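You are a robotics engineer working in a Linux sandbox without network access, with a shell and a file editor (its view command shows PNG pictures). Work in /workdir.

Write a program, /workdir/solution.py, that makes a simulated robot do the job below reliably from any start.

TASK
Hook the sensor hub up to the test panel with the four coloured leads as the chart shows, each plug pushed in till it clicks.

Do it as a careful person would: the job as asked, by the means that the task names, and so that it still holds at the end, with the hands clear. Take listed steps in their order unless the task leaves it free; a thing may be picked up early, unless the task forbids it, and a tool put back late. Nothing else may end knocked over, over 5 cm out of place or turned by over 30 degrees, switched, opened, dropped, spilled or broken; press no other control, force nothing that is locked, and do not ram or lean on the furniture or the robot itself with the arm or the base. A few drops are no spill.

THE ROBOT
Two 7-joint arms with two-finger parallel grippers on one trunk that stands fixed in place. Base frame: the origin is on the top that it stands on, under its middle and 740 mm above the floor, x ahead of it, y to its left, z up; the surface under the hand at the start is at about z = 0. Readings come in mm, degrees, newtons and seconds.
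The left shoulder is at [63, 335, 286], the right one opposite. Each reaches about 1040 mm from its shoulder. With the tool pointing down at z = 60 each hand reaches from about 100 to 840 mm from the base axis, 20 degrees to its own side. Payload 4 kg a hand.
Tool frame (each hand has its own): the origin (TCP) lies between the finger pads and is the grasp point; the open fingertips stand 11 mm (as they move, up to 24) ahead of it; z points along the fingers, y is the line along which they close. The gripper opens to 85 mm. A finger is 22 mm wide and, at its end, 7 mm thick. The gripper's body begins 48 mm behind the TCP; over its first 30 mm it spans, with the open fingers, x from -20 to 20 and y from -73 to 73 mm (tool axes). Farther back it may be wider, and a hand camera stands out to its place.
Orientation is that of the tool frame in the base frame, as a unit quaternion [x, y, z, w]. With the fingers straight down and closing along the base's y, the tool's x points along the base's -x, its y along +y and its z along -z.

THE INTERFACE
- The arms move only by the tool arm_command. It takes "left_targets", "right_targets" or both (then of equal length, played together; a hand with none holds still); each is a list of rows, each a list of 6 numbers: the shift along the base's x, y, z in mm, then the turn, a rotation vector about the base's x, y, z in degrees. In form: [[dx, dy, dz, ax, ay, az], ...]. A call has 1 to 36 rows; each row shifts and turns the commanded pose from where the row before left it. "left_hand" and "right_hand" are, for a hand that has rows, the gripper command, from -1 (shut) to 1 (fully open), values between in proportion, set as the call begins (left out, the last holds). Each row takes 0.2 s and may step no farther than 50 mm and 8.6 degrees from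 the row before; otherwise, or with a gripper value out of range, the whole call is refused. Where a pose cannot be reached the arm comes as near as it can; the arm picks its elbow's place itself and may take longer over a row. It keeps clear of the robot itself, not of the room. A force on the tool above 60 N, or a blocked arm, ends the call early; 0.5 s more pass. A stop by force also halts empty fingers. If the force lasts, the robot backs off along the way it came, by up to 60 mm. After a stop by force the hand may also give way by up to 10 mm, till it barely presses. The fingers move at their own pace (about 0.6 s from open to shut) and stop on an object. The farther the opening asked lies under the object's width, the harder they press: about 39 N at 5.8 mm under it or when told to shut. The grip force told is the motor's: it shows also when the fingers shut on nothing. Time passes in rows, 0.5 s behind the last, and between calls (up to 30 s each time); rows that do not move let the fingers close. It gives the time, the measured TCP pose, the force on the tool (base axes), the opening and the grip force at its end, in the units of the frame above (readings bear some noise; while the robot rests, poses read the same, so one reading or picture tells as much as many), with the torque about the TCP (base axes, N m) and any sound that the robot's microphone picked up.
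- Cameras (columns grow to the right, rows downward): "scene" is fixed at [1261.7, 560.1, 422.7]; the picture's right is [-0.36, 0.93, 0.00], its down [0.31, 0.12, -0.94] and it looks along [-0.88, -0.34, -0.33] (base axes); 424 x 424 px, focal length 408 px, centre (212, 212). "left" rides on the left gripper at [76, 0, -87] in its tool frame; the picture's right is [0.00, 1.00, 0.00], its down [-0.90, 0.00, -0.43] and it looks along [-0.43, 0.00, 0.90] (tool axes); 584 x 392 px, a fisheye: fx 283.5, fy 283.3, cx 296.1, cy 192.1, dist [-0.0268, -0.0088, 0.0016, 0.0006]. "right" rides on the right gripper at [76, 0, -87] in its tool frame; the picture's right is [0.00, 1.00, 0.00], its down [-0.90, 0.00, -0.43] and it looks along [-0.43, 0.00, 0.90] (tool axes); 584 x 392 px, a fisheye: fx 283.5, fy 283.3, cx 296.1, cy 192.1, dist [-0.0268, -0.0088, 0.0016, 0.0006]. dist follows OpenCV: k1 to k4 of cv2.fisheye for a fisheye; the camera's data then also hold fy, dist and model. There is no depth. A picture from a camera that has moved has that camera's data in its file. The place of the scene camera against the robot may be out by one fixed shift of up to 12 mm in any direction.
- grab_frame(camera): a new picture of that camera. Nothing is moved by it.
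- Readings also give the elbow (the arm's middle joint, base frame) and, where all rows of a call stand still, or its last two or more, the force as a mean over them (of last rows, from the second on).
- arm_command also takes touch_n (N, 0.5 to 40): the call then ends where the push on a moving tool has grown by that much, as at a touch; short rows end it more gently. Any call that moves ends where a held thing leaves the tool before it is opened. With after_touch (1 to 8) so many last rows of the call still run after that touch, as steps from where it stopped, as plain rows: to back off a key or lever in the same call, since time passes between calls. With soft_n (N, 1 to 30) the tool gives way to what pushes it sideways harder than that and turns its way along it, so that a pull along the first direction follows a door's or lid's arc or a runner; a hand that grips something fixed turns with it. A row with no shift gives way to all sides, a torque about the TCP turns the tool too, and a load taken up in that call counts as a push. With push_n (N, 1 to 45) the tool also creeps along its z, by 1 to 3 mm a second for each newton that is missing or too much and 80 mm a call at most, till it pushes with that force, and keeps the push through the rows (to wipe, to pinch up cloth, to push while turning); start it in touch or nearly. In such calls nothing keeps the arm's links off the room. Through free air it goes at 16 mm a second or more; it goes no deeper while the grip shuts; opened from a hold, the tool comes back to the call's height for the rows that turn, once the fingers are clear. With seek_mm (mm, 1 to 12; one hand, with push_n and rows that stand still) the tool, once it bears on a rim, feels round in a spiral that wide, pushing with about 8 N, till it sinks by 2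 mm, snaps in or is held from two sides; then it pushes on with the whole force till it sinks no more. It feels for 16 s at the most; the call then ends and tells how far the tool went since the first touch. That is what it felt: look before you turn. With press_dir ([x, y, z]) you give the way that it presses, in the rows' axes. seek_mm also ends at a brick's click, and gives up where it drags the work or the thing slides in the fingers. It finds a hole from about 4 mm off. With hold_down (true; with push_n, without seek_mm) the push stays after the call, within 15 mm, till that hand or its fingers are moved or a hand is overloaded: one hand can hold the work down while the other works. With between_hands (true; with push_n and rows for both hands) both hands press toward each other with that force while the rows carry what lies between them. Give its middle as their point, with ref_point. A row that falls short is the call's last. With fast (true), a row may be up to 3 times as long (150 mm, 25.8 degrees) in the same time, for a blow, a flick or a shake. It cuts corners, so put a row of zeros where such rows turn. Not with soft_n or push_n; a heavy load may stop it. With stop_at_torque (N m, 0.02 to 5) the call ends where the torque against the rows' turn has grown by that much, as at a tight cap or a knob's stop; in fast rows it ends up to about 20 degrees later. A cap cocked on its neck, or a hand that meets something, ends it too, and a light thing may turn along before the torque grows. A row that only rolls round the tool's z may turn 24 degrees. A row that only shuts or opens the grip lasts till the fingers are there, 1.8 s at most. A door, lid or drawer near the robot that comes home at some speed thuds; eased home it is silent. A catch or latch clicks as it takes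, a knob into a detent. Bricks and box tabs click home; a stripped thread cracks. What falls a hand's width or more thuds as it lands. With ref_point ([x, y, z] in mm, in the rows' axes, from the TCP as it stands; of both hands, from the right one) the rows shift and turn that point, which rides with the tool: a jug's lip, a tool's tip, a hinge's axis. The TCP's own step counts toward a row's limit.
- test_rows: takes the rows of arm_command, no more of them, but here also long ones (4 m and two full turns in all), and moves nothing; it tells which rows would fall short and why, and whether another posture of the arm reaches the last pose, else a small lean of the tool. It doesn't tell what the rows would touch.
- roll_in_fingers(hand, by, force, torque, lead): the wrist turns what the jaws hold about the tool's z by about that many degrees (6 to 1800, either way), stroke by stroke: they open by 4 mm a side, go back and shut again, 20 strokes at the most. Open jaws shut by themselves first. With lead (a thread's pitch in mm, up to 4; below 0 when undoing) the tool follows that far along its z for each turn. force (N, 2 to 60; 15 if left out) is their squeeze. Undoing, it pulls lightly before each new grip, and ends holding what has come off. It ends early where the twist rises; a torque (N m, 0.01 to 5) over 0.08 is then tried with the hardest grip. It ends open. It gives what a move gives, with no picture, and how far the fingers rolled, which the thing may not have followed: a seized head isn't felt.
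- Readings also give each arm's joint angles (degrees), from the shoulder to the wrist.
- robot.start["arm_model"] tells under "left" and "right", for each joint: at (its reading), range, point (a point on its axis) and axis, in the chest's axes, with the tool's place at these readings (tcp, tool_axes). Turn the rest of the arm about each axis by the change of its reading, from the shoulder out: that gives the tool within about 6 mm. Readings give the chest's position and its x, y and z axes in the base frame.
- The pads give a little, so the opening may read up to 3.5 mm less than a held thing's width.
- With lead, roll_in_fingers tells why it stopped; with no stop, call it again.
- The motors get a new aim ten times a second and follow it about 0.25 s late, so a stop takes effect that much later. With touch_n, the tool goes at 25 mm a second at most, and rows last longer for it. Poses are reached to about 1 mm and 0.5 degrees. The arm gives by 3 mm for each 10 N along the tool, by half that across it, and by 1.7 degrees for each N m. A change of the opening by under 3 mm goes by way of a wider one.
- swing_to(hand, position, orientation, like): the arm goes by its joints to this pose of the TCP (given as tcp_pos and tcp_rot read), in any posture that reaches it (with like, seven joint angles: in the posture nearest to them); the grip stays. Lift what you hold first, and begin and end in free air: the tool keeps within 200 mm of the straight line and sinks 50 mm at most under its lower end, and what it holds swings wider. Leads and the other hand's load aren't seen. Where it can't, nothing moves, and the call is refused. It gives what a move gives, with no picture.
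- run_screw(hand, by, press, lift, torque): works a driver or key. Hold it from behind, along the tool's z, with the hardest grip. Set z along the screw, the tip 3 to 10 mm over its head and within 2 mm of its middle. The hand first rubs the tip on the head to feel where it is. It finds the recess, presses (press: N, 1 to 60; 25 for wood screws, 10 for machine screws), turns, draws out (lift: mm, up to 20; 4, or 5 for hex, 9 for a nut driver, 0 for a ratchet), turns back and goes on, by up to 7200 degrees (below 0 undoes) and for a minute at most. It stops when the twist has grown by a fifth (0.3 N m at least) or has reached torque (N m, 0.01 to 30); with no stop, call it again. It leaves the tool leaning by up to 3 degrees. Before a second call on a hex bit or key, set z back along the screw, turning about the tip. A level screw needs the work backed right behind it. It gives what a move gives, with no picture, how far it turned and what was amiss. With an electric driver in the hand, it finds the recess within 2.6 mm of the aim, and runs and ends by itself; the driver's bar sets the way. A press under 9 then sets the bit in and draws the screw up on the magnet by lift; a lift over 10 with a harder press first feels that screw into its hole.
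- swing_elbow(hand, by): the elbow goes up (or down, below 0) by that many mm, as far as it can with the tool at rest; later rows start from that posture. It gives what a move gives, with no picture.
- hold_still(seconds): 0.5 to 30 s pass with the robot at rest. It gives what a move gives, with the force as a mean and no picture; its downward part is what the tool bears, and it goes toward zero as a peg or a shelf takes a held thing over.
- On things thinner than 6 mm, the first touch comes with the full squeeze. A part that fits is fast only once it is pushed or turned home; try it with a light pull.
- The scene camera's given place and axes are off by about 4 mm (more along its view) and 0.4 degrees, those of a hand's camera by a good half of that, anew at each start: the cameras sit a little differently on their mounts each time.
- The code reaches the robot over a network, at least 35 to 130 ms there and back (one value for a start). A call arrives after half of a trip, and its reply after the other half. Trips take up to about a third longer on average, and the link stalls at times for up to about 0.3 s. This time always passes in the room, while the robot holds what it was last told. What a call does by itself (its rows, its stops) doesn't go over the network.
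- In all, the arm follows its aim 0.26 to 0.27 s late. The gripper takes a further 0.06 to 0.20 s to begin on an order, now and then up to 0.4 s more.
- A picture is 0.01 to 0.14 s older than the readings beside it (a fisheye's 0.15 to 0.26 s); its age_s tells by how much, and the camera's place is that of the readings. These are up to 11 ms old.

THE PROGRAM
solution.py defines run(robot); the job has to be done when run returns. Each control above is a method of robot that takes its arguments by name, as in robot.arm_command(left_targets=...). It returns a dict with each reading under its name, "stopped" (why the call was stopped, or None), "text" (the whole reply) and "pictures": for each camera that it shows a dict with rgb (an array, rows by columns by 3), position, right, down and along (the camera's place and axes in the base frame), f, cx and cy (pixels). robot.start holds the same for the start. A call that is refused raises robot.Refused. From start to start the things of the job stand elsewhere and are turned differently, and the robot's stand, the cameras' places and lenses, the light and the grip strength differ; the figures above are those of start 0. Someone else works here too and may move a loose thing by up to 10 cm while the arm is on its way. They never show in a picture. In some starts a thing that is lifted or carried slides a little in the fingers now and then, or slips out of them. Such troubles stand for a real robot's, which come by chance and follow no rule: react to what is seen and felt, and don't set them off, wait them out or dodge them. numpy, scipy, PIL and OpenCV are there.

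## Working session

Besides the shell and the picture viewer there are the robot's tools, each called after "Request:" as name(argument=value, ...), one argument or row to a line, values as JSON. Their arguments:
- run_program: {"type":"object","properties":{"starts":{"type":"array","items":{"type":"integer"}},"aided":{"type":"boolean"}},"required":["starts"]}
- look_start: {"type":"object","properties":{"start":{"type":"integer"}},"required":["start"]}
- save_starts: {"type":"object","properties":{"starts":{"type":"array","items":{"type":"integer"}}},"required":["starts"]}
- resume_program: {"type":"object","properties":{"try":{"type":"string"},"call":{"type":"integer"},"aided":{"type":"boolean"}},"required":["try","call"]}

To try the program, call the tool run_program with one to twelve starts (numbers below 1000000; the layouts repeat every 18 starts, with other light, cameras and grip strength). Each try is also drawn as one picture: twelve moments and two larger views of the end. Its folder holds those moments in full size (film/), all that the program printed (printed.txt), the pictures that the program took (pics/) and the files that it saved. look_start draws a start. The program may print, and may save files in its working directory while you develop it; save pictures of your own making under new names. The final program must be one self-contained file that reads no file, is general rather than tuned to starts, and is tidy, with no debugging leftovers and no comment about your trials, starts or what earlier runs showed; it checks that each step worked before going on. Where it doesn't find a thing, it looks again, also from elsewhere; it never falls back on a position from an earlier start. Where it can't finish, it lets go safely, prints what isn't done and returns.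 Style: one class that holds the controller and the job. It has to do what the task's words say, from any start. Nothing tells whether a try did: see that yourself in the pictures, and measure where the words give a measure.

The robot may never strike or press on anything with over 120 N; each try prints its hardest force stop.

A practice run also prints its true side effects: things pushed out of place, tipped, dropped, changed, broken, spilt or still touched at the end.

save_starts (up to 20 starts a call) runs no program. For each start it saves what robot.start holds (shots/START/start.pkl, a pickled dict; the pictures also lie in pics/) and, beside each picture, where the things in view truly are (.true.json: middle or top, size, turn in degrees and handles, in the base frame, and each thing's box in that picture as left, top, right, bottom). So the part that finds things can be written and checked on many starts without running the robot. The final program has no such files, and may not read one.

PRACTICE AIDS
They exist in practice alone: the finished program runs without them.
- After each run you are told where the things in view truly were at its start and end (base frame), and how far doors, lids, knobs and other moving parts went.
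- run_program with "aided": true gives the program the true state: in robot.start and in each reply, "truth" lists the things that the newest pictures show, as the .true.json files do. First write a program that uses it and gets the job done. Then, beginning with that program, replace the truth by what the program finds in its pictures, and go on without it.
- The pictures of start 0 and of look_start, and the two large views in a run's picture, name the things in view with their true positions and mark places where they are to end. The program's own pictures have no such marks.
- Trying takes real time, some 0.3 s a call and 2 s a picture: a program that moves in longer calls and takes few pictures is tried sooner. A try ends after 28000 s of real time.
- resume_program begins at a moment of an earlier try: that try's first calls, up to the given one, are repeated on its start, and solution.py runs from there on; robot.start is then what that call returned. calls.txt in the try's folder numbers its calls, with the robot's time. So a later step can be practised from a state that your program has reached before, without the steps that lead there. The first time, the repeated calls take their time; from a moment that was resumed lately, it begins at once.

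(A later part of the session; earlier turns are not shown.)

```bash
cd /workdir; cat src/60_plan.py src/50_leads.py
```

```text
    # ---------------------------------------------------------------- choosing the next step

    def open_sockets(self, colour):
        """The empty sockets that take a colour, from left to right."""
        sockets = [socket for socket in self.sockets if socket["colour"] == colour and not socket["filled"]]
        return sorted(sockets, key=self.side_of)

    def side_of(self, socket):
        """-1 for a socket of the left box, 1 for one of the right box."""
        return np.sign(self.box_frame(self.bench(), self.mouth(socket)[0])[0])

    def socket_for(self, plug):
        """The socket that a plug goes into: while there are two, the one on its own side of the lead."""
        behind = np.r_[self.leads[plug["colour"]]["cable"], [plug["point"] - unit(plug["heading"])]]
        offset = plug["point"] - behind.mean(0)
        return self.open_sockets(plug["colour"])[-1 if offset @ unit(self.bench()["heading"] - 90) > 0 else 0]

    @staticmethod
    def other_leads(colour, leads):
        """Points on the other leads' cables, and points along their plugs' axes."""
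        others = [lead for other, lead in leads.items() if other != colour]
        plugs = [plug["point"] + along * unit(plug["heading"]) for lead in others for plug in lead["plugs"]
                 for along in range(-20, 21, 5)]
        return np.concatenate([lead["cable"] for lead in others]), np.reshape(plugs, (-1, 3))

    def crowding(self, thing, point, leads):
        """Whether another cable lies where the fingers would shut, and whether they can't get at the thing at all."""
        cables, plugs = self.other_leads(thing["colour"], leads)
        frame = np.array([unit(thing["heading"]), unit(thing["heading"] + 90)]).T
        sweep = np.array([FINGER_WIDTH / 2 + 2, GRASP_OPENING / 2 + FINGER_THICKNESS + 2])
        crowded = (abs((cables - point) @ frame) < sweep).all(1).sum() > 1
        hemmed_in = (abs((plugs - point) @ frame) < sweep + PLUG_RADIUS).all(1).any()
        return crowded, hemmed_in or (thing["covered"] if "match" in thing else crowded)

    @staticmethod
    def grasp_pose(point, angles, gap):
        """The pose with those angles that has the fingers about the point, their tips that far over the table."""
        pose = np.r_[point, angles]
        axes = tool_axes(pose)
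        height = gap + abs(axes[2]) @ (FINGER_WIDTH / 2, GRASP_OPENING / 2 + FINGER_THICKNESS, FINGER_TIP)
        return at_level(pose, height)

    def strain(self, hand, poses):
        """A cost for poses near the arm's limits or near things; infinite for those out of the question."""
        if self.reach_margin(hand, poses).min() < 3:
            return np.inf
        gap = self.clearance(hand, poses, GRASP_OPENING, once_parked=True).min()
        if gap < 4:
            return np.inf
        return np.clip((25 - self.reach_margin(hand, poses, 0.0).min()) / 25, 0, 2) + max(12 - gap, 0) / 8

    def grasps(self, thing, leads, slides=(-10, -3, -15, -24, 6), pitches=(0, 15, -15, 32, -32)):
        """Ways to take hold of a plug, or of a cable at a point, from either side, each with its cost."""
        plug, raised = "match" in thing, max(thing["point"][2] - PLUG_RADIUS, 0)
        for slide in slides if plug else (0,):
            point = thing["point"] + slide * unit(thing["heading"])
            crowded, blocked = self.crowding(thing, point, leads)
            gap = OVER_CABLES if crowded and plug else ON_TABLE
            rolls = (0, 12, -12) if plug and not crowded else (0,)
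            for hand, reverse, pitch, roll in itertools.product(HANDS, (0, 180), pitches, rolls):
                angles = thing["heading"] + reverse, pitch, roll
                for pose in self.windings(hand, self.grasp_pose(point, angles, gap + raised)):
                    descent = np.array([at_level(pose, CLEAR), at_level(pose, HOVER), pose])
                    cost = (self.strain(hand, descent) + 3.5 * crowded + 8 * blocked
                            + 0.7 * (plug and slide != -10) + abs(pitch) / 20 + abs(roll) / 8 + reverse / 600
                            + 0.4 * self.parked(hand) + self.past_failures(hand, pose))
                    if np.isfinite(cost):
                        yield {"cost": cost, "thing": thing, "hand": hand, "pose": pose, "gap": gap, "blocked": blocked}

    def past_failures(self, hand, pose):
        """A cost for grasping where, and more for grasping as, it came to nothing before."""
        return sum(2.5 + 2.5 * (failure["hand"] == hand and abs(failure["pose"][3] - pose[3]) < 45)
                   for failure in self.failures if length(failure["pose"][:2] - pose[:2]) < 35)

    @staticmethod
    def hold_on(plug, pose):
        """How a level plug sits in fingers that shut on it at the pose."""
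        axes = tool_axes(pose)
        point, axis = (plug["point"] - pose[:3]) @ axes, unit(plug["heading"]) @ axes
        return np.array([point[0], point[2], np.degrees(np.arctan2(axis[2], -axis[0]))])

    def before(self, socket, hold, heading, distance, nose_up=NOSE_UP[0]):
        """The pose, of about that heading, in which a held plug points at the socket with its nose that far off."""
        mouth, way = self.mouth(socket)
        point, axis = self.in_tool(hold)
        pitch = nearest_turn(2 * hold[2]) / 2 - nose_up * np.sign(axis[0])
        pose = np.r_[mouth, heading + nearest_turn(2 * (heading_of(way) - heading)) / 2, pitch, 0.0]
        pose[:3] -= distance * way + tool_axes(pose) @ (point + NOSE_END * axis)
        return pose

    def insertions(self, plug, socket, leads):
        """Ways to bring a plug into its socket, turning it so that the lead makes no loop, each with its cost."""
        turn = nearest_turn(self.boxes[socket["box"]]["heading"] - plug["heading"], 90 * self.side_of(socket))
        for grasp in self.grasps(plug, leads, (-10, -3, -15), (0, 15, -15)):
            hand, heading, hold = grasp["hand"], grasp["pose"][3] + turn, self.hold_on(plug, grasp["pose"])
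            poses = np.array([self.before(socket, hold, heading, 30), self.before(socket, hold, heading, -SEATED, 2.0)])
            cost = grasp["cost"] + self.strain(hand, poses)
            if np.isfinite(cost):
                yield dict(grasp, cost=cost, socket=socket, goal=poses[0])

    def transfers(self, thing, place, leads):
        """Ways to take a plug, or a point of a cable, to a place on the table, each with its cost."""
        for grasp in self.grasps(thing, leads):
            goal = np.r_[grasp["pose"][:2] + (place - thing["point"])[:2], grasp["pose"][2:]]
            cost = grasp["cost"] + self.strain(grasp["hand"], np.array([goal, at_level(goal, CARRY)]))
            if np.isfinite(cost):
                yield dict(grasp, cost=cost, place=place, goal=at_level(goal, CARRY))

    def roominess(self, socket, points):
        """How well a plug would lie at the points, up to 1: clear of things, in reach of an arm that serves it."""
        def reach(hand, places):
            poses = np.c_[places, heading_of(places - self.shoulder[hand]) + 180, np.zeros((len(places), 2))]
            return self.reach_margin(hand, poses)

        mouth, way = self.mouth(socket)
        reaches = [reach(hand, points + 20 * UP) for hand in HANDS if reach(hand, np.array([mouth - 66 * way]))[0] > 3]
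        others = np.concatenate([*self.other_leads(socket["colour"], self.leads), [mouth]])
        right, out, _ = self.box_frame(self.bench(), points).T
        return np.min([np.max(reaches or [np.zeros(len(points))], 0) / 60,
                       (self.gap_to_fixtures(points + 60 * UP) - 40) / 80,
                       (self.gap_to_fixtures(points + 270 * UP) - 35) / 40,
                       (out - 30) / 60, (330 - out) / 60, (460 - abs(right)) / 60,
                       0.2 + cKDTree(others).query(points)[0] / 55, np.ones(len(points))], 0)

    def line_from_end(self, socket):
        """Points along a lead from its end that is meant for the socket, and where it leaves a plug that is in."""
        line, anchor = self.trace(socket["colour"]), None
        outward = self.side_of(socket) * self.box_frame(self.bench(), line)[:, 0]
        for other in self.sockets:
            if other["colour"] == socket["colour"] and other["filled"]:
                mouth, way = self.mouth(other)
                anchor = mouth - 50 * way
                outward = length(line - anchor)
        return (line[::-1] if len(line) and outward[0] < outward[-1] else line), anchor

    def cheapest_pull(self, socket, plugs):
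        """The best way to pull the end of a lead that is meant for the socket to a better place, if there is any."""
        colour, (line, anchor) = socket["colour"], self.line_from_end(socket)
        things = [(0.0, plug) for plug in plugs]
        if len(line) > 8:
            seen = cKDTree(self.leads[colour]["cable"]).query(line)[0] < 4
            headings = heading_of(np.gradient(line, axis=0))
            things += [(k * TRACE_STEP, {"colour": colour, "point": line[k], "heading": headings[k]})
                       for k in range(4, len(line) - (4 if anchor is None else 7)) if seen[k - 1:k + 2].all()]
        shifts = np.concatenate([distance * unit(np.arange(0.0, 360.0, 22.5)) for distance in (60, 100, 150, 210)])
        best = {"cost": np.inf}
        for along, thing in things:
            if next(self.grasps(thing, self.leads), None) is None:
                continue
            tail, places = line[0] - thing["point"] if along else np.zeros(3), thing["point"] + shifts
            trailing = np.tile(thing["point"] + tail, (len(shifts), 1))
            for share in np.linspace(0, 1, 12):
                offset = trailing - (thing["point"] + share * shifts)
                trailing -= offset * np.maximum(1 - length(tail) / (length(offset) + 1e-9), 0)[:, None]
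            stiffness = 1 / (1 + (along / 70) ** 2)
            room = (stiffness * self.roominess(socket, places + tail)
                    + (1 - stiffness) * self.roominess(socket, trailing))
            moved = stiffness * length(shifts) + (1 - stiffness) * length(trailing - thing["point"] - tail)
            costs = 6 * (1 - room) + 5 * np.maximum(1 - moved / 60, 0) + length(shifts) / 200 + along / 150
            out = self.box_frame(self.bench(), places)[:, 1]
            costs[(out < 50) | (out > 300)] = np.inf
            if anchor is not None:
                slack = max(LEAD_LENGTH - along - 100, length(thing["point"] - anchor))
                costs[length(places - anchor) > slack] = np.inf
            for k in np.argsort(costs)[:12]:
                if costs[k] < best["cost"]:
                    options = [dict(option, cost=option["cost"] + costs[k], socket=socket)
                               for option in self.transfers(thing, places[k], self.leads)]
                    best = min([best, *options], key=lambda option: option["cost"])
        return best

    def next_step(self):
        """What to do next, or None. The ends nearest the middle go first, before other leads come to lie on them."""
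        ranked = []
        for socket in self.sockets:
            if socket["filled"]:
                continue
            plugs = [plug for plug in self.leads[socket["colour"]]["plugs"] if self.socket_for(plug) is socket]
            options = [option for plug in plugs for option in self.insertions(plug, socket, self.leads)]
            step = min(options, key=lambda option: option["cost"], default={"cost": np.inf})
            if step["cost"] > DEAR:
                step = min(step, self.cheapest_pull(socket, plugs), key=lambda option: option["cost"])
            if np.isfinite(step["cost"]):
                end = plugs[0]["point"] if plugs else self.line_from_end(socket)[0][0]
                remoteness = length(self.box_frame(self.bench(), end) * (1, 0.7, 0))
                urgency = 5 * ("place" in step) if plugs else -5
                trouble = step["cost"] / 2 + 4 * max(step["cost"] - POOR, 0) + 1.5 * socket["tries"]
                ranked.append((remoteness / 30 + trouble - urgency, step))
        return min(ranked, key=lambda entry: entry[0], default=(0, None))[1]

    # ---------------------------------------------------------------- the leads

    def lead_pixels(self, picture, colour):
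        """Mask of the pixels that have a lead's colour."""
        return self.coloured(picture, HUES[colour], 0.42 if colour in ("yellow", "orange") else 0.27, 0.08)

    @staticmethod
    def plug_outline(picture, directions, point, axis):
        """For each ray, how far it is within a plug's coloured part (in pixels), and where along the plug it passes."""
        offset = point - picture["position"]
        stations = np.arange(-44.0, 10.0, 1.0)
        centres = offset + stations[:, None] * axis
        misses = np.sqrt(np.maximum((centres ** 2).sum(-1) - (directions @ centres.T) ** 2, 0))
        inside = (np.interp(stations, PLUG_STATIONS, PLUG_RADII) - misses).max(-1)
        slant = directions @ axis
        sine = np.sqrt(1 - slant ** 2)
        along = (slant * (directions @ offset) - offset @ axis) / sine ** 2
        aside = np.cross(directions, axis) @ offset / sine
        surface = along - np.sqrt(np.maximum(PLUG_RADIUS ** 2 - aside ** 2, 0)) * slant / sine
        return np.minimum(inside, -surface * sine) * picture["f"] / length(offset), along, aside

    def fit_plug(self, picture, colour, place, guesses, stiffness):
        """Fit a plug's outline to the picture. place turns numbers into the plug's point and axis; the best of
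        the guesses is refined and held near by the stiffness. Gives the numbers, and the share that matches."""
        own = self.lead_pixels(picture, colour)
        point, _ = place(guesses[0])
        column, row = project(picture, point).astype(int)
        reach = int(58 * picture["f"] / length(point - picture["position"]))
        window = np.s_[max(row - reach, 0):max(row + reach, 1), max(column - reach, 0):max(column + reach, 1)]
        if own[window].sum() < 12:
            return guesses[0], 0.0
        chroma = (picture["chroma"] * ndimage.binary_dilation(own, iterations=2))[window]
        cover = np.clip(chroma / np.maximum(0.9 * ndimage.maximum_filter(chroma, 5), 0.1), 0, 1)
        hidden = np.any([self.lead_pixels(picture, other)[window] for other in HUES if other != colour], 0)
        usable = ~ndimage.binary_dilation(hidden)
        pixels = np.moveaxis(np.indices(own.shape)[::-1], 0, -1)[window]
        shuffled = np.random.default_rng(0).permutation(usable.sum())
        directions, cover = rays(picture, pixels[usable][shuffled]), cover[usable][shuffled]

        def near(numbers, every=1):
            _, along, aside = self.plug_outline(picture, directions[::every], *place(numbers))
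            return np.flatnonzero((along > -41) & (along < 18) & (abs(aside) < 12)) * every

        def drawn(numbers, chosen):
            return 0.5 + 0.5 * np.tanh(self.plug_outline(picture, directions[chosen], *place(numbers))[0])

        def match(numbers, every=1):
            chosen = near(numbers, every)
            model = drawn(numbers, chosen)
            return np.minimum(model, cover[chosen]).sum() / (np.maximum(model, cover[chosen]).sum() + 1e-6)

        guess = max(guesses, key=lambda g: match(g, len(cover) // 2500 + 1))
        change = np.zeros(len(guess))
        for _ in range(2):
            chosen = near(guess + change)
            change = optimize.least_squares(lambda x: np.r_[drawn(guess + x, chosen) - cover[chosen], x * stiffness],
                                            change, max_nfev=15, xtol=1e-3).x
        return guess + change, match(guess + change)

    def see_leads(self, picture):
        """Per colour, the loose plugs that the picture shows on the table and the points of the cable."""
        bench = self.bench()
        open_view = np.ones(picture["grey"].shape, np.uint8)
        for socket in self.sockets:
            if socket["filled"]:
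                mouth, way = self.mouth(socket)
                for point in mouth - np.arange(10, 56, 4)[:, None] * way:
                    radius = 11 * picture["f"] / length(point - picture["position"])
                    cv2.circle(open_view, tuple(project(picture, point).astype(int)), int(radius), 0, -1)
        leads, thinnest = {}, int(1 + 1.6 * picture["f"] / picture["position"][2])
        for colour in HUES:
            own = ndimage.binary_opening(self.lead_pixels(picture, colour), np.ones((thinnest, thinnest)))
            patches, _ = ndimage.label(own, np.ones((3, 3)))
            own &= (np.bincount(patches.ravel()) >= 14)[patches] & (open_view > 0)
            pixels = np.argwhere(own)[:, ::-1]
            points = at_height(picture, pixels, CABLE_RADIUS + 0.5)
            right, out, _ = self.box_frame(bench, points).T
            sight = points - picture["position"]
            keep = (out > -80) & (out < 520) & (abs(right) < 620) & (length(sight) < -2.4 * sight[:, 2])
            keep &= self.gap_to_fixtures(points) > 0
            own[tuple(pixels[~keep].T[::-1])] = False
            _, cell, size = np.unique(points[keep, :2] // 3, axis=0, return_inverse=True, return_counts=True)
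            cable = np.array([np.bincount(cell.ravel(), values) / size for values in points[keep].T]).T
            leads[colour] = {"plugs": self.find_plugs(picture, colour, own), "cable": cable.reshape(-1, 3)}
        return leads

    def find_plugs(self, picture, colour, own):
        """Plugs at the thick places of a lead."""
        crossing = np.any([self.lead_pixels(picture, other) for other in HUES if other != colour], 0)
        closed = ndimage.binary_closing(own, np.ones((3, 3)), int(900 / picture["position"][2]) + 1)
        bridged = closed & ndimage.binary_dilation(crossing)
        depth = cv2.distanceTransform((own | bridged).astype(np.uint8), cv2.DIST_L2, cv2.DIST_MASK_PRECISE)
        pixels = np.argwhere(depth > 1.9)
        points = at_height(picture, pixels[:, ::-1], PLUG_RADIUS)
        widths = (2 * depth[tuple(pixels.T)] - 1) * length(points - picture["position"]) / picture["f"]
        plugs = []
        for _ in range(5):
            if not len(widths) or widths.max() < 11:
                break
            around = length(points - points[widths.argmax()]) < 14
            middle = points[around & (widths > 0.75 * widths.max())].mean(0)
            headings = np.arange(0.0, 360.0, 20.0)
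            guesses = np.c_[(middle + 11 * unit(headings))[:, :2], headings]
            fits = [self.fit_plug(picture, colour, lambda g: (np.r_[g[:2], PLUG_RADIUS], unit(g[2])), half, 0.01)
                    for half in np.split(guesses, 2)]
            (x, y, heading), match = max(fits, key=lambda fit: fit[1])
            point = np.array([x, y, PLUG_RADIUS])
            axis, aside = unit(heading), unit(heading + 90)
            collar = sample(picture, picture["grey"], sheet(point + 7 * axis, axis, aside, 8, 10, 1.0), 1.0)
            nose = sample(picture, picture["grey"], sheet(point + 21 * axis, axis, aside, 6, 6, 1.0), 1.0)
            dark_nose = np.percentile(nose, 30) < 0.35 * np.percentile(collar, 80)
            if match > (0.66 if dark_nose else 0.82) and all(length(point - plug["point"]) > 18 for plug in plugs):
                body = point + np.arange(-22, 13)[:, None] * axis
                plugs.append({"colour": colour, "point": point, "heading": heading, "match": match,
                              "covered": sample(picture, crossing.astype(np.float32), body).sum() > 2,
                              "range": length(point - picture["position"])})
            apart = length(points - middle) > 19
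            points, widths = points[apart], widths[apart]
        return plugs

    def closeness(self, picture, points):
        """How well a hand camera's picture shows points on the table; 0 for those that are hidden or out of it."""
        (column, row), sight = project(picture, points).T, points - picture["position"]
        lines = points[:, None] - sight[:, None] * np.linspace(0.08, 0.9, 22)[:, None]
        shown = (abs(column - picture["cx"]) < 260) & (row > 0) & (row < 215) & (length(sight) < -2.4 * sight[:, 2])
        return (shown & (self.gap_to_fixtures(lines).min(-1) > 0)) / length(sight)

    @staticmethod
    def no_leads():
        """The leads, with nothing seen of them."""
        return {colour: {"plugs": [], "cable": np.zeros((0, 3))} for colour in HUES}

    def look_at_leads(self, skip):
        """Look down on each half of the bench; skip leaves out so many of the best places to look from."""
        bench, pictures = self.bench(), []
        working = min(HANDS, key=self.parked)
        first = 1 if self.box_frame(bench, self.pose(working)[:3])[0] > 0 else -1
        for side in (first, -first):
            points = self.lattice(bench, side * np.array([30, 140, 270, 420]), (20, 170, 320), (PLUG_RADIUS,))
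            places = self.lattice(bench, side * np.arange(110, 331, 40), range(80, 301, 40), (300, 360))
            pictures += self.views(points, UP, places, 1, skip)
        self.leads = self.no_leads()
        for k, picture in enumerate(pictures):
            for colour, seen in self.see_leads(picture).items():
                closeness = np.array([self.closeness(other, seen["cable"]) for other in pictures])
                lead = self.leads[colour]
                lead["plugs"] += seen["plugs"]
                lead["cable"] = np.r_[lead["cable"], seen["cable"][closeness[k] == closeness.max(0)]]
        for colour, lead in self.leads.items():
            plugs = []
            for plug in sorted(lead["plugs"], key=lambda plug: plug["range"] / 3000 - plug["match"]):
                if all(length(plug["point"] - other["point"]) > 35 for other in plugs):
                    plugs.append(plug)
            lead["plugs"] = plugs[:len(self.open_sockets(colour))]

    @staticmethod
    def find_again(thing, leads):
        """The plug, or the piece of cable, that lies nearest to where one was seen before; None if there is none."""
        lead = leads[thing["colour"]]
        if "match" in thing:
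            near = [plug for plug in lead["plugs"] if length(plug["point"] - thing["point"]) < 130]
            return min(near, key=lambda plug: length(plug["point"] - thing["point"]), default=None)
        distances = length(lead["cable"] - thing["point"])
        if distances.min(initial=np.inf) > 30:
            return None
        piece = lead["cable"][length(lead["cable"] - lead["cable"][distances.argmin()]) < 15]
        return dict(thing, point=piece.mean(0), heading=heading_of(np.linalg.svd(piece - piece.mean(0))[2][0]))

    def trace(self, colour):
        """Evenly spaced points along a lead, from one end of what was seen of it to the other."""
        points = self.leads[colour]["cable"]
        if len(points) < 30:
            return points[:0]
        tree = cKDTree(points)
        links = csgraph.minimum_spanning_tree(tree.sparse_distance_matrix(tree, 130.0))
        _, parts = csgraph.connected_components(links, directed=False)
        path = [np.flatnonzero(parts == np.bincount(parts).argmax())[0]]
        for _ in range(2):
            distances, previous = csgraph.dijkstra(links, directed=False, indices=path[0], return_predecessors=True)
            path = [np.where(np.isfinite(distances), distances, -1).argmax()]
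        while previous[path[-1]] >= 0:
            path.append(previous[path[-1]])
        line = ndimage.gaussian_filter1d(points[path], 2.5, axis=0, mode="nearest")
        along = np.r_[0, np.cumsum(length(np.diff(line, axis=0)))]
        return np.array([np.interp(np.arange(0, along[-1], TRACE_STEP), along, values) for values in line.T]).T
```

```bash
cd /workdir; cat src/10_motion.py src/20_camera.py
```

```text
class HookUp:
    """The controller and the job."""

    def __init__(self, robot):
        self.robot = robot
        self.now = robot.start
        chest = np.array(self.now["chest position"], float)
        self.shoulder, self.shoulder_sense, self.wrist_sense = {}, {}, {}
        for hand in HANDS:
            model = self.now["arm_model"][hand]
            self.shoulder[hand] = chest + [*model["point"][0][:2], 0.0]
            self.shoulder_sense[hand] = np.sign(model["axis"][0][2])
            self.wrist_sense[hand] = -np.sign(np.dot(model["axis"][6], model["tool_axes"][2]))
        self.opening = dict.fromkeys(HANDS, FULL_OPENING)
        self.camera_shifts = {hand: [] for hand in HANDS}
        self.boxes = []        # middle of the socket row, and the heading in which a plug goes in
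        self.sockets = []      # box, place in its row, colour, whether that plug is home, and how far short of it
        self.leads = {}        # per colour: its loose plugs and the points of its cable
        self.failures = []     # the steps that came to nothing since the last plug went in
        self.sounds = set()    # "snap" of a plug going in, "pop" of one coming out
        self.hold = dict.fromkeys(HANDS)    # a held plug's x, z and tilt in the tool frame

    # ---------------------------------------------------------------- the arms

    def pose(self, hand):
        """The measured pose, its heading wound as far as the last joint is."""
        axes = Rotation.from_quat(self.now[hand + "_tcp_rot"]).as_matrix()
        angles = Rotation.from_matrix(axes * [-1, 1, -1]).as_euler("ZYX", degrees=True) * [1, -1, 1]
        pose = np.r_[self.now[hand + "_tcp_pos"], angles]
        wound = 180.0 + self.wrist_sense[hand] * self.now[hand + "_joint angles"][6]
        pose[3] = nearest_turn(pose[3], heading_of(self.wrist(hand, pose)) + wound)
        return pose

    def wrist(self, hand, poses):
        """Where the wrist is at the pose(s), from the shoulder."""
        return poses[..., :3] - WRIST_BACK * tool_axes(poses)[..., 2] - self.shoulder[hand]

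    def reach_margin(self, hand, poses, elbow_share=0.6):
        """How far the pose(s) lie within what the arm's length and its wrist allow with the elbow up."""
        wrist, axes = self.wrist(hand, poses), tool_axes(poses)
        span, bearing = length(wrist), heading_of(wrist)
        bend = np.arccos(np.clip((FOREARM ** 2 + span ** 2 - UPPER_ARM ** 2) / (2 * FOREARM * span), -1, 1))
        slope = (np.arcsin(wrist[..., 2] / span) - bend)[..., None]
        forearm = np.cos(slope) * unit(bearing) + np.sin(slope) * UP
        under = np.sin(slope) * unit(bearing) - np.cos(slope) * UP
        hinge = np.cross(forearm, axes[..., 2])
        wound = nearest_turn(np.degrees(np.arctan2(-(hinge * axes[..., 0]).sum(-1), (hinge * axes[..., 1]).sum(-1))),
                             poses[..., 3] - bearing)
        elbow_help = np.degrees(np.arctan(elbow_share * np.tan(np.minimum(bend, 1.3))))
        return np.min([UPPER_ARM + FOREARM - 15 - span, length(wrist[..., :2]) - 265, 2 * (140 - abs(bearing)),
                       2 * (170 + elbow_help - abs(wound - 180)), 300 * ((under * axes[..., 2]).sum(-1) - 0.12),
                       300 * ((forearm * axes[..., 2]).sum(-1) + 0.36)], 0)

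    def windings(self, hand, pose):
        """The pose with each winding of the wrist that the arm can take up, the nearest first."""
        middle = nearest_turn(pose[3], heading_of(self.wrist(hand, pose)) + 180)
        poses = [np.r_[pose[:3], middle + turn, pose[4:]] for turn in (0, -360, 360)]
        present = self.pose(hand)[3]
        return sorted((p for p in poses if self.reach_margin(hand, p) > 0), key=lambda p: abs(p[3] - present))

    @staticmethod
    def hand_balls(opening):
        """Balls [x, y, z, radius] in the tool frame that cover the hand."""
        pad, knuckle = opening / 2, 52.0 + 0.25 * min(opening, 50.0)
        tip = FINGER_TIP - max(opening - 30.0, 0.0) ** 2 / 240
        half = [(pad + 3.5, tip - 3.5, 3.5), (pad + 5, tip - 15, 5), (pad + 7, tip - 30, 6)]
        balls = [(x, side * y, z, r) for y, z, r in half for x in (-7.5, 7.5) for side in (-1, 1)]
        link = np.linspace((pad + 21, tip - 49.5), (knuckle, -69), 5)
        balls += [(x, side * y, z, 8) for y, z in link for x in (-9, 9) for side in (-1, 1)]
        balls += [(0, 0, -55, 22), (0, 0, -90, 40), (0, -35, -80, 22), (0, 35, -80, 22), (-45, 0, -85, 24),
                  (-45, 0, -110, 24), (82, 0, -98, 25), (45, -22, -160, 32), (45, 22, -160, 32)]
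        balls += [(0, 0, z, 46) for z in range(-130, -311, -45)]
        return np.array(balls, float)

    @staticmethod
    def in_tool(hold):
        """A held plug's point and axis in the tool frame."""
        tilt = np.radians(hold[2])
        return np.array([hold[0], 0.0, hold[1]]), np.array([-np.cos(tilt), 0.0, np.sin(tilt)])

    def box_frame(self, box, points):
        """Points as (to the right, out of the face, height), seen from before the box."""
        offset = points - box["middle"] * [1, 1, 0]
        return offset @ np.array([unit(box["heading"] - 90), -unit(box["heading"]), UP]).T

    def gap_to_fixtures(self, points):
        """Distance from the boxes and from the robot's trunk and arm bases."""
        origin = np.zeros(3)
        gaps = [gap_to_post(points, origin, 51, 88), gap_to_block(points, (-112, -32, 86), (82, 32, 125)),
                gap_to_rod(points, np.array([0.0, 0, 110]), (-190, 0, 810), 18)]
        for foot in self.shoulder.values():
            gaps += [gap_to_post(points, foot, 52, 200), gap_to_rod(points, foot - 30 * UP, foot + 10 * UP, 90)]
        for box in self.boxes:
            gaps.append(gap_to_block(self.box_frame(box, points), (-BOX_LENGTH / 2, -BOX_DEPTH, -50),
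                                     (BOX_LENGTH / 2, RING_HEIGHT, BOX_HEIGHT)))
        return np.min(gaps, 0)

    def gap_to_chart(self, points):
        """Distance from the room behind the boxes, anywhere in which the chart may stand."""
        if not self.boxes:
            return points[..., 2] - CHART_HEIGHT
        right, out, height = np.moveaxis(self.box_frame(self.bench(), points), -1, 0)
        return np.max([out + 70 + 0.3 * height, height - CHART_HEIGHT - 10, abs(right) - 420], 0)

    def bench(self):
        """The boxes taken as one."""
        return {"middle": np.mean([box["middle"] for box in self.boxes], 0),
                "heading": float(heading_of(sum(unit(box["heading"]) for box in self.boxes)))}

    def clearance(self, hand, poses, opening=None, once_parked=False):
        """The hand's least distance from things at each pose: as it is now, or empty and at that opening;
        with the other arm where it is now, or where it will be once parked."""
        balls = self.hand_balls(self.opening[hand] if opening is None else opening)
        if self.hold[hand] is not None and opening is None:
            point, axis = self.in_tool(self.hold[hand])
            balls = np.r_[balls, [[*(point + along * axis), PLUG_RADIUS] for along in (-20, 0, NOSE_END - PLUG_RADIUS)]]
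        points = poses[..., None, :3] + balls[:, :3] @ np.swapaxes(tool_axes(poses), -1, -2)
        gaps = [self.gap_to_fixtures(points), self.gap_to_chart(points)]
        for socket in self.sockets:
            if socket["filled"]:
                mouth, way = self.mouth(socket)
                gaps += [gap_to_rod(points, mouth, mouth - 30 * way, PLUG_RADIUS),
                         gap_to_rod(points, mouth, mouth - 46 * way, 4)]
        other = HANDS[hand == "left"]
        shoulder = self.shoulder[other]
        if once_parked:
            joints = [shoulder, shoulder + (self.parking_place(other) - shoulder) * (0.2, 0.2, 0) + UPPER_ARM * UP]
        else:
            pose = self.pose(other)
            joints = [shoulder, np.array(self.now[other + "_elbow"]), shoulder + self.wrist(other, pose), pose[:3]]
        gaps += [gap_to_rod(points, a, b, r) for a, b, r in zip(joints, joints[1:], (60, 60, 100))]
        return (np.min(gaps, 0) - balls[:, 3]).min(-1)

    def mouth(self, socket, box=None):
        """The middle of a socket's ring, and the way in: on its box as surveyed, or as given."""
        box = box or self.boxes[socket["box"]]
        way = unit(box["heading"])
        return box["middle"] + SOCKET_OFFSETS[socket["place"]] * unit(box["heading"] - 90) - RING_HEIGHT * way, way

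    @staticmethod
    def between(waypoints, stride=40.0, turn=8.0):
        """Poses along the waypoints, a row apart, with short rows at each leg's ends."""
        poses = [waypoints[0]]
        for start, end in zip(waypoints, waypoints[1:]):
            rows = max(length(end[:3] - start[:3]) / stride, abs(end[3:] - start[3:]).sum() / turn)
            if rows > 1e-3:
                shares = np.ones(int(np.ceil(rows)))
                if rows > 1:
                    shares = np.r_[0.4, shares, 0.4]
                poses += list(start + np.outer(np.cumsum(shares) / shares.sum(), end - start))
        return np.array(poses)

    @staticmethod
    def rows_along(poses):
        """The rows of an arm command that lead from pose to pose."""
        turns = Rotation.from_matrix(tool_axes(poses))
        return np.c_[np.diff(poses[:, :3], axis=0), (turns[1:] * turns[:-1].inv()).as_rotvec(degrees=True)].tolist()

    def command(self, hand, rows, opening=None, **options):
        """Send rows to an arm, and keep the readings and sounds that come back."""
        if opening is not None:
            self.opening[hand] = opening
            options[hand + "_hand"] = 2 * opening / FULL_OPENING - 1
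        self.now = self.robot.arm_command(**{hand + "_targets": rows}, **options)
        self.sounds |= {sound for sound in ("snap", "pop") if sound in str(self.now.get("heard"))}
        return self.now

    def grip(self, hand, opening):
        """Set the fingers, and tell the opening that they come to."""
        return self.command(hand, [[0.0] * 6] * 3, opening)[hand + "_opening"]

    def move(self, hand, *waypoints, stride=40.0, opening=None, **options):
        """Go straight from waypoint to waypoint; false if the arm was stopped."""
        poses = self.between([self.pose(hand), *waypoints], stride)
        rows = self.rows_along(poses) if len(poses) > 1 else []
        for first in range(0, len(rows), 36):
            if self.command(hand, rows[first:first + 36], opening, **options)["stopped"]:
                return False
        return True

    def arrived(self, hand, pose, tolerance=8.0):
        """Whether the hand is at the pose."""
        off = self.pose(hand) - pose
        return length(off[:3]) < tolerance and abs(off[3:]).max() < tolerance / 2

    def can_follow(self, hand, waypoints):
        """Ask the robot whether the arm gets along the waypoints from where it is."""
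        poses = [self.pose(hand)]
        for end in waypoints:
            count = int(abs(end[3] - poses[-1][3]) // 90) + 1
            poses += list(np.linspace(poses[-1], end, count + 1)[1:])
        try:
            reply = self.robot.test_rows(**{hand + "_targets": self.rows_along(np.array(poses))})
        except self.robot.Refused:
            return False
        return hand + " hand would fall short" not in reply

    def route(self, hand, goal, start=None, lowest=CLEAR, opening=None):
        """Waypoints of a clear way to the goal, or None: up, across (round the shoulder if need be) and down."""
        ends = np.array([self.pose(hand) if start is None else start, goal])
        highest = HIGH + 50 if lowest >= CLEAR else lowest + 80
        if length(ends[1, :2] - ends[0, :2]) < 25 and abs(ends[1, 3] - ends[0, 3]) < 25:
            lowest = min(lowest, ends[:, 2].max())
        first, last = lifted = np.array([at_level(end, max(end[2], lowest)) for end in ends])
        wanted = min(15.0, self.clearance(hand, np.r_[ends, lifted], opening).min() - 2)
        slack = min(0.0, self.reach_margin(hand, ends[0]) - 2)

        def shortfall(vias):
            poses = self.between([ends[0], first, *vias, last, goal], 20.0)
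            gaps, reach = self.clearance(hand, poses, opening), self.reach_margin(hand, poses)
            passable = gaps.min() > min(4.0, self.clearance(hand, ends, opening).min() - 2) and reach.min() > slack
            return not passable, np.maximum(wanted - gaps, 0).sum() + np.maximum(slack - reach, 0).sum()

        def arcs():
            yield np.zeros((0, 6))
            foot, shares = self.shoulder[hand] * [1, 1, 0], np.linspace(0, 1, 5)
            bearings, radii = heading_of(lifted[:, :3] - foot), length(lifted[:, :2] - foot[:2])
            heights = np.linspace(lowest, highest, 5)
            for height, bulge, kept in itertools.product(heights, (0, 80, -80, 160), (np.s_[1:-1], np.s_[:])):
                vias = np.linspace(first, last, 5)
                radius = np.interp(shares, (0, 1), radii) + bulge * np.sin(np.pi * shares)
                vias[:, :2] = (foot + radius[:, None] * unit(np.interp(shares, (0, 1), bearings)))[:, :2]
                vias[:, 2] = np.maximum(vias[:, 2], height)
                yield vias[kept]

        def nudges():
            random = np.random.default_rng(0)
            for _ in range(300):
                vias = best[1].copy() if len(best[1]) else np.linspace(first, last, 5)[1:-1]
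                vias[random.integers(len(vias)), :4] += random.normal(size=4) * (50, 50, 40, 20)
                vias[:, 2] = np.clip(vias[:, 2], lowest, highest)
                yield vias

        best = ((True, np.inf), None)
        for vias in itertools.chain(arcs(), nudges()):
            best = min(best, (shortfall(vias), vias), key=lambda entry: entry[0])
            if best[0] == (False, 0):
                break
        return None if best[0][0] else [first, *best[1], last, goal]

    def follow_route(self, hand, goal, opening=None, lowest=CLEAR, **options):
        """Go to the goal by a clear way; true if the hand got there."""
        waypoints = self.route(hand, goal, lowest=lowest, opening=opening)
        if waypoints is None or not self.can_follow(hand, waypoints):
            return False
        return self.move(hand, *waypoints, opening=opening, **options) and self.arrived(hand, goal)

    def travel(self, hand, goal, opening=None):
        """Take the empty hand to the goal with the other one parked, untwisting the arm first if need be."""
        self.park(HANDS[hand == "left"])
        if self.follow_route(hand, goal, opening):
            return True
        return self.twisted(hand) and self.park(hand) and self.follow_route(hand, goal, opening)

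    def carry(self, hand, goal):
        """Take what the hand holds to the goal, unless the lead comes taut on the way."""
        return self.follow_route(hand, goal, lowest=CARRY, touch_n=TUG)

    def parking_place(self, hand):
        """Where a hand waits, high up on its own side."""
        return self.shoulder[hand] * [1, 1, 0] + 400 * unit(70.0 * np.sign(self.shoulder[hand][1])) + (HIGH + 25) * UP

    def parked(self, hand):
        """Whether the hand is at its parking place."""
        return length(self.now[hand + "_tcp_pos"] - self.parking_place(hand)) < 30

    def plain_posture(self, hand):
        """About the joint angles of a parked arm whose elbow stands over the line from shoulder to wrist."""
        bearing = heading_of(self.wrist(hand, self.pose(hand)))
        first, last = float(self.shoulder_sense[hand] * bearing), self.now[hand + "_joint angles"][6]
        return [first, 12.0, 0.0, 90.0, 0.0, 80.0, last]

    def twisted(self, hand):
        """Whether the first joint is so far from its plain angle that it may come to its end."""
        return abs(self.now[hand + "_joint angles"][0] - self.plain_posture(hand)[0]) > 60

    def park(self, hand):
        """Take a hand up and out to its own side, and untwist the arm there."""
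        if self.parked(hand):
            return True
        present, goal = self.pose(hand), np.r_[self.parking_place(hand), 0, 0, 0]
        wound = present[3] - heading_of(self.wrist(hand, present))
        goal[3] = heading_of(self.wrist(hand, goal)) + np.clip(wound, 30, 330)
        if not self.follow_route(hand, goal):
            return False
        if self.twisted(hand):
            with contextlib.suppress(self.robot.Refused):
                self.now = self.robot.swing_to(hand=hand, position=list(self.now[hand + "_tcp_pos"]),
                                               orientation=list(self.now[hand + "_tcp_rot"]),
                                               like=self.plain_posture(hand))
        return True

    # ---------------------------------------------------------------- pictures

    @staticmethod
    def develop(picture):
        """A picture with square axes, the colour cast taken out, and the layers used to find things."""
        picture = dict(picture, position=np.array(picture["position"], float),
                       cx=picture["cx"] - 0.5, cy=picture["cy"] - 0.5)
        left, _, right = np.linalg.svd(np.array([picture["right"], picture["down"], picture["along"]], float))
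        picture["axes"] = left @ right
        rgb = picture["rgb"].astype(np.float32) / 255
        top, low = rgb.max(-1), rgb.min(-1)
        plain = (top > 0.25) & (top < 0.97) & (top - low < 0.38 * top)
        grey = np.median(rgb[plain] / rgb[plain].mean(-1, keepdims=True), 0) if plain.any() else 1.0
        rgb = (rgb / grey).astype(np.float32)
        picture["grey"] = rgb.mean(-1)
        picture["chroma"] = rgb.max(-1) - rgb.min(-1)
        smooth = cv2.GaussianBlur(rgb, (0, 0), 0.6)
        picture["hue"], picture["saturation"], _ = cv2.split(cv2.cvtColor(smooth, cv2.COLOR_RGB2HSV))
        return picture

    @staticmethod
    def coloured(picture, hues, saturation=0.3, chroma=0.1):
        """Mask of the pixels that are clearly of those hues."""
        return ((picture["hue"] > hues[0]) & (picture["hue"] < hues[1]) & (picture["saturation"] > saturation)
                & (picture["chroma"] > chroma))

    def camera_shift(self, hand, picture):
        """How far the camera sits off its given place, from where the picture shows the open fingers' edges."""
        shade, pose = np.log(picture["grey"] + 0.03), self.pose(hand)
        edges = both_sides(edges_between(FINGER_OUTLINE + [0, self.now[hand + "_opening"] / 2, 0]))
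        edges = pose[:3] + edges @ tool_axes(pose).T

        def clearness(shifts):
            return contrast(picture, shade, edges - (shifts @ picture["axes"])[:, None, None]).mean(-1)

        return climb(clearness, np.zeros(3), ((0.8, 0.8, 1.4), 8), (0.3, 3), (0.08, 3))

    def from_hand(self, hand, picture):
        """A hand camera's picture, with the camera's true place."""
        picture, shifts = self.develop(picture), self.camera_shifts[hand]
        if self.now[hand + "_opening"] > FULL_OPENING - 1 and len(shifts) < 3:
            shifts.append(self.camera_shift(hand, picture))
        if shifts:
            picture["position"] += np.median(shifts, 0) @ picture["axes"]
        return picture

    def photograph(self, hand):
        """A picture from the hand's camera, once the arm is at rest."""
        self.now = self.robot.hold_still(seconds=0.5)
        return self.from_hand(hand, self.robot.grab_frame(camera=hand)["pictures"][hand])

    def viewpoints(self, points, facing, places, hands=HANDS):
        """Hands and poses that put a camera at one of the places with the points in view, the best first."""
        sight = points[None] - places[:, None]
        distance = length(sight)
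        lines = points[None, :, None] - sight[:, :, None] * np.linspace(0.08, 0.9, 22)[:, None]
        unhidden = self.gap_to_fixtures(lines).min(-1) > 0
        sharpness = np.maximum(-sight @ facing / distance, 0) ** 0.5 / distance * unhidden
        options = []
        for hand in hands:
            present = self.pose(hand)
            for heading, pitch in itertools.product(np.arange(0.0, 360.0, 15.0), (0.0, 20.0, 35.0)):
                poses = np.c_[places, np.tile([heading, pitch, 0], (len(places), 1))]
                axes = tool_axes(poses[0])
                poses[:, :3] -= axes @ CAMERA_PLACE
                poses[:, 3] = nearest_turn(heading, heading_of(self.wrist(hand, poses)) + 180)
                local = sight @ axes @ CAMERA_AXES.T
                off_axis = np.arctan2(length(local[..., :2]), local[..., 2])
                row = off_axis * local[..., 1] / (length(local[..., :2]) + 1e-9)
                seen = (off_axis < 0.95) & (row > -0.62) & (row < 0.08) & (sharpness > 0)
                effort = (length(poses[:, :3] - present[:3]) / 4000 + abs(poses[:, 3] - present[3]) / 1200
                          + pitch / 300 + 0.25 * self.parked(hand))
                worth = np.log(np.where(seen, sharpness, 1e-8)).mean(1) - effort
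                usable = self.reach_margin(hand, poses, elbow_share=0.0) > 20
                options += [(w, hand, pose) for w, pose in zip(worth[usable], poses[usable])]
        for _, hand, pose in sorted(options, key=lambda option: -option[0])[:300]:
            if self.clearance(hand, pose, FULL_OPENING, once_parked=True) > 25:
                yield hand, pose

    def views(self, points, facing, places, count=3, skip=0):
        """Pictures of the points, each from another of the places, for as long as more are asked for."""
        used = []
        for hand, pose in self.viewpoints(points, facing, places):
            if len(used) >= skip + count + 4 or count == 0:
                return
            if all(length(pose[:3] - earlier[:3]) > 50 for earlier in used):
                used.append(pose)
                if len(used) > skip and self.travel(hand, pose, FULL_OPENING):
                    count -= 1
                    yield self.photograph(hand)

    @staticmethod
    def lattice(box, rights, outs, heights):
        """Points before a box, by their places to the right, out of its face and over the table."""
        grid = np.array(list(itertools.product(rights, outs, heights)), float)
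        return box["middle"] * [1, 1, 0] + grid @ np.array([unit(box["heading"] - 90), -unit(box["heading"]), UP])
```

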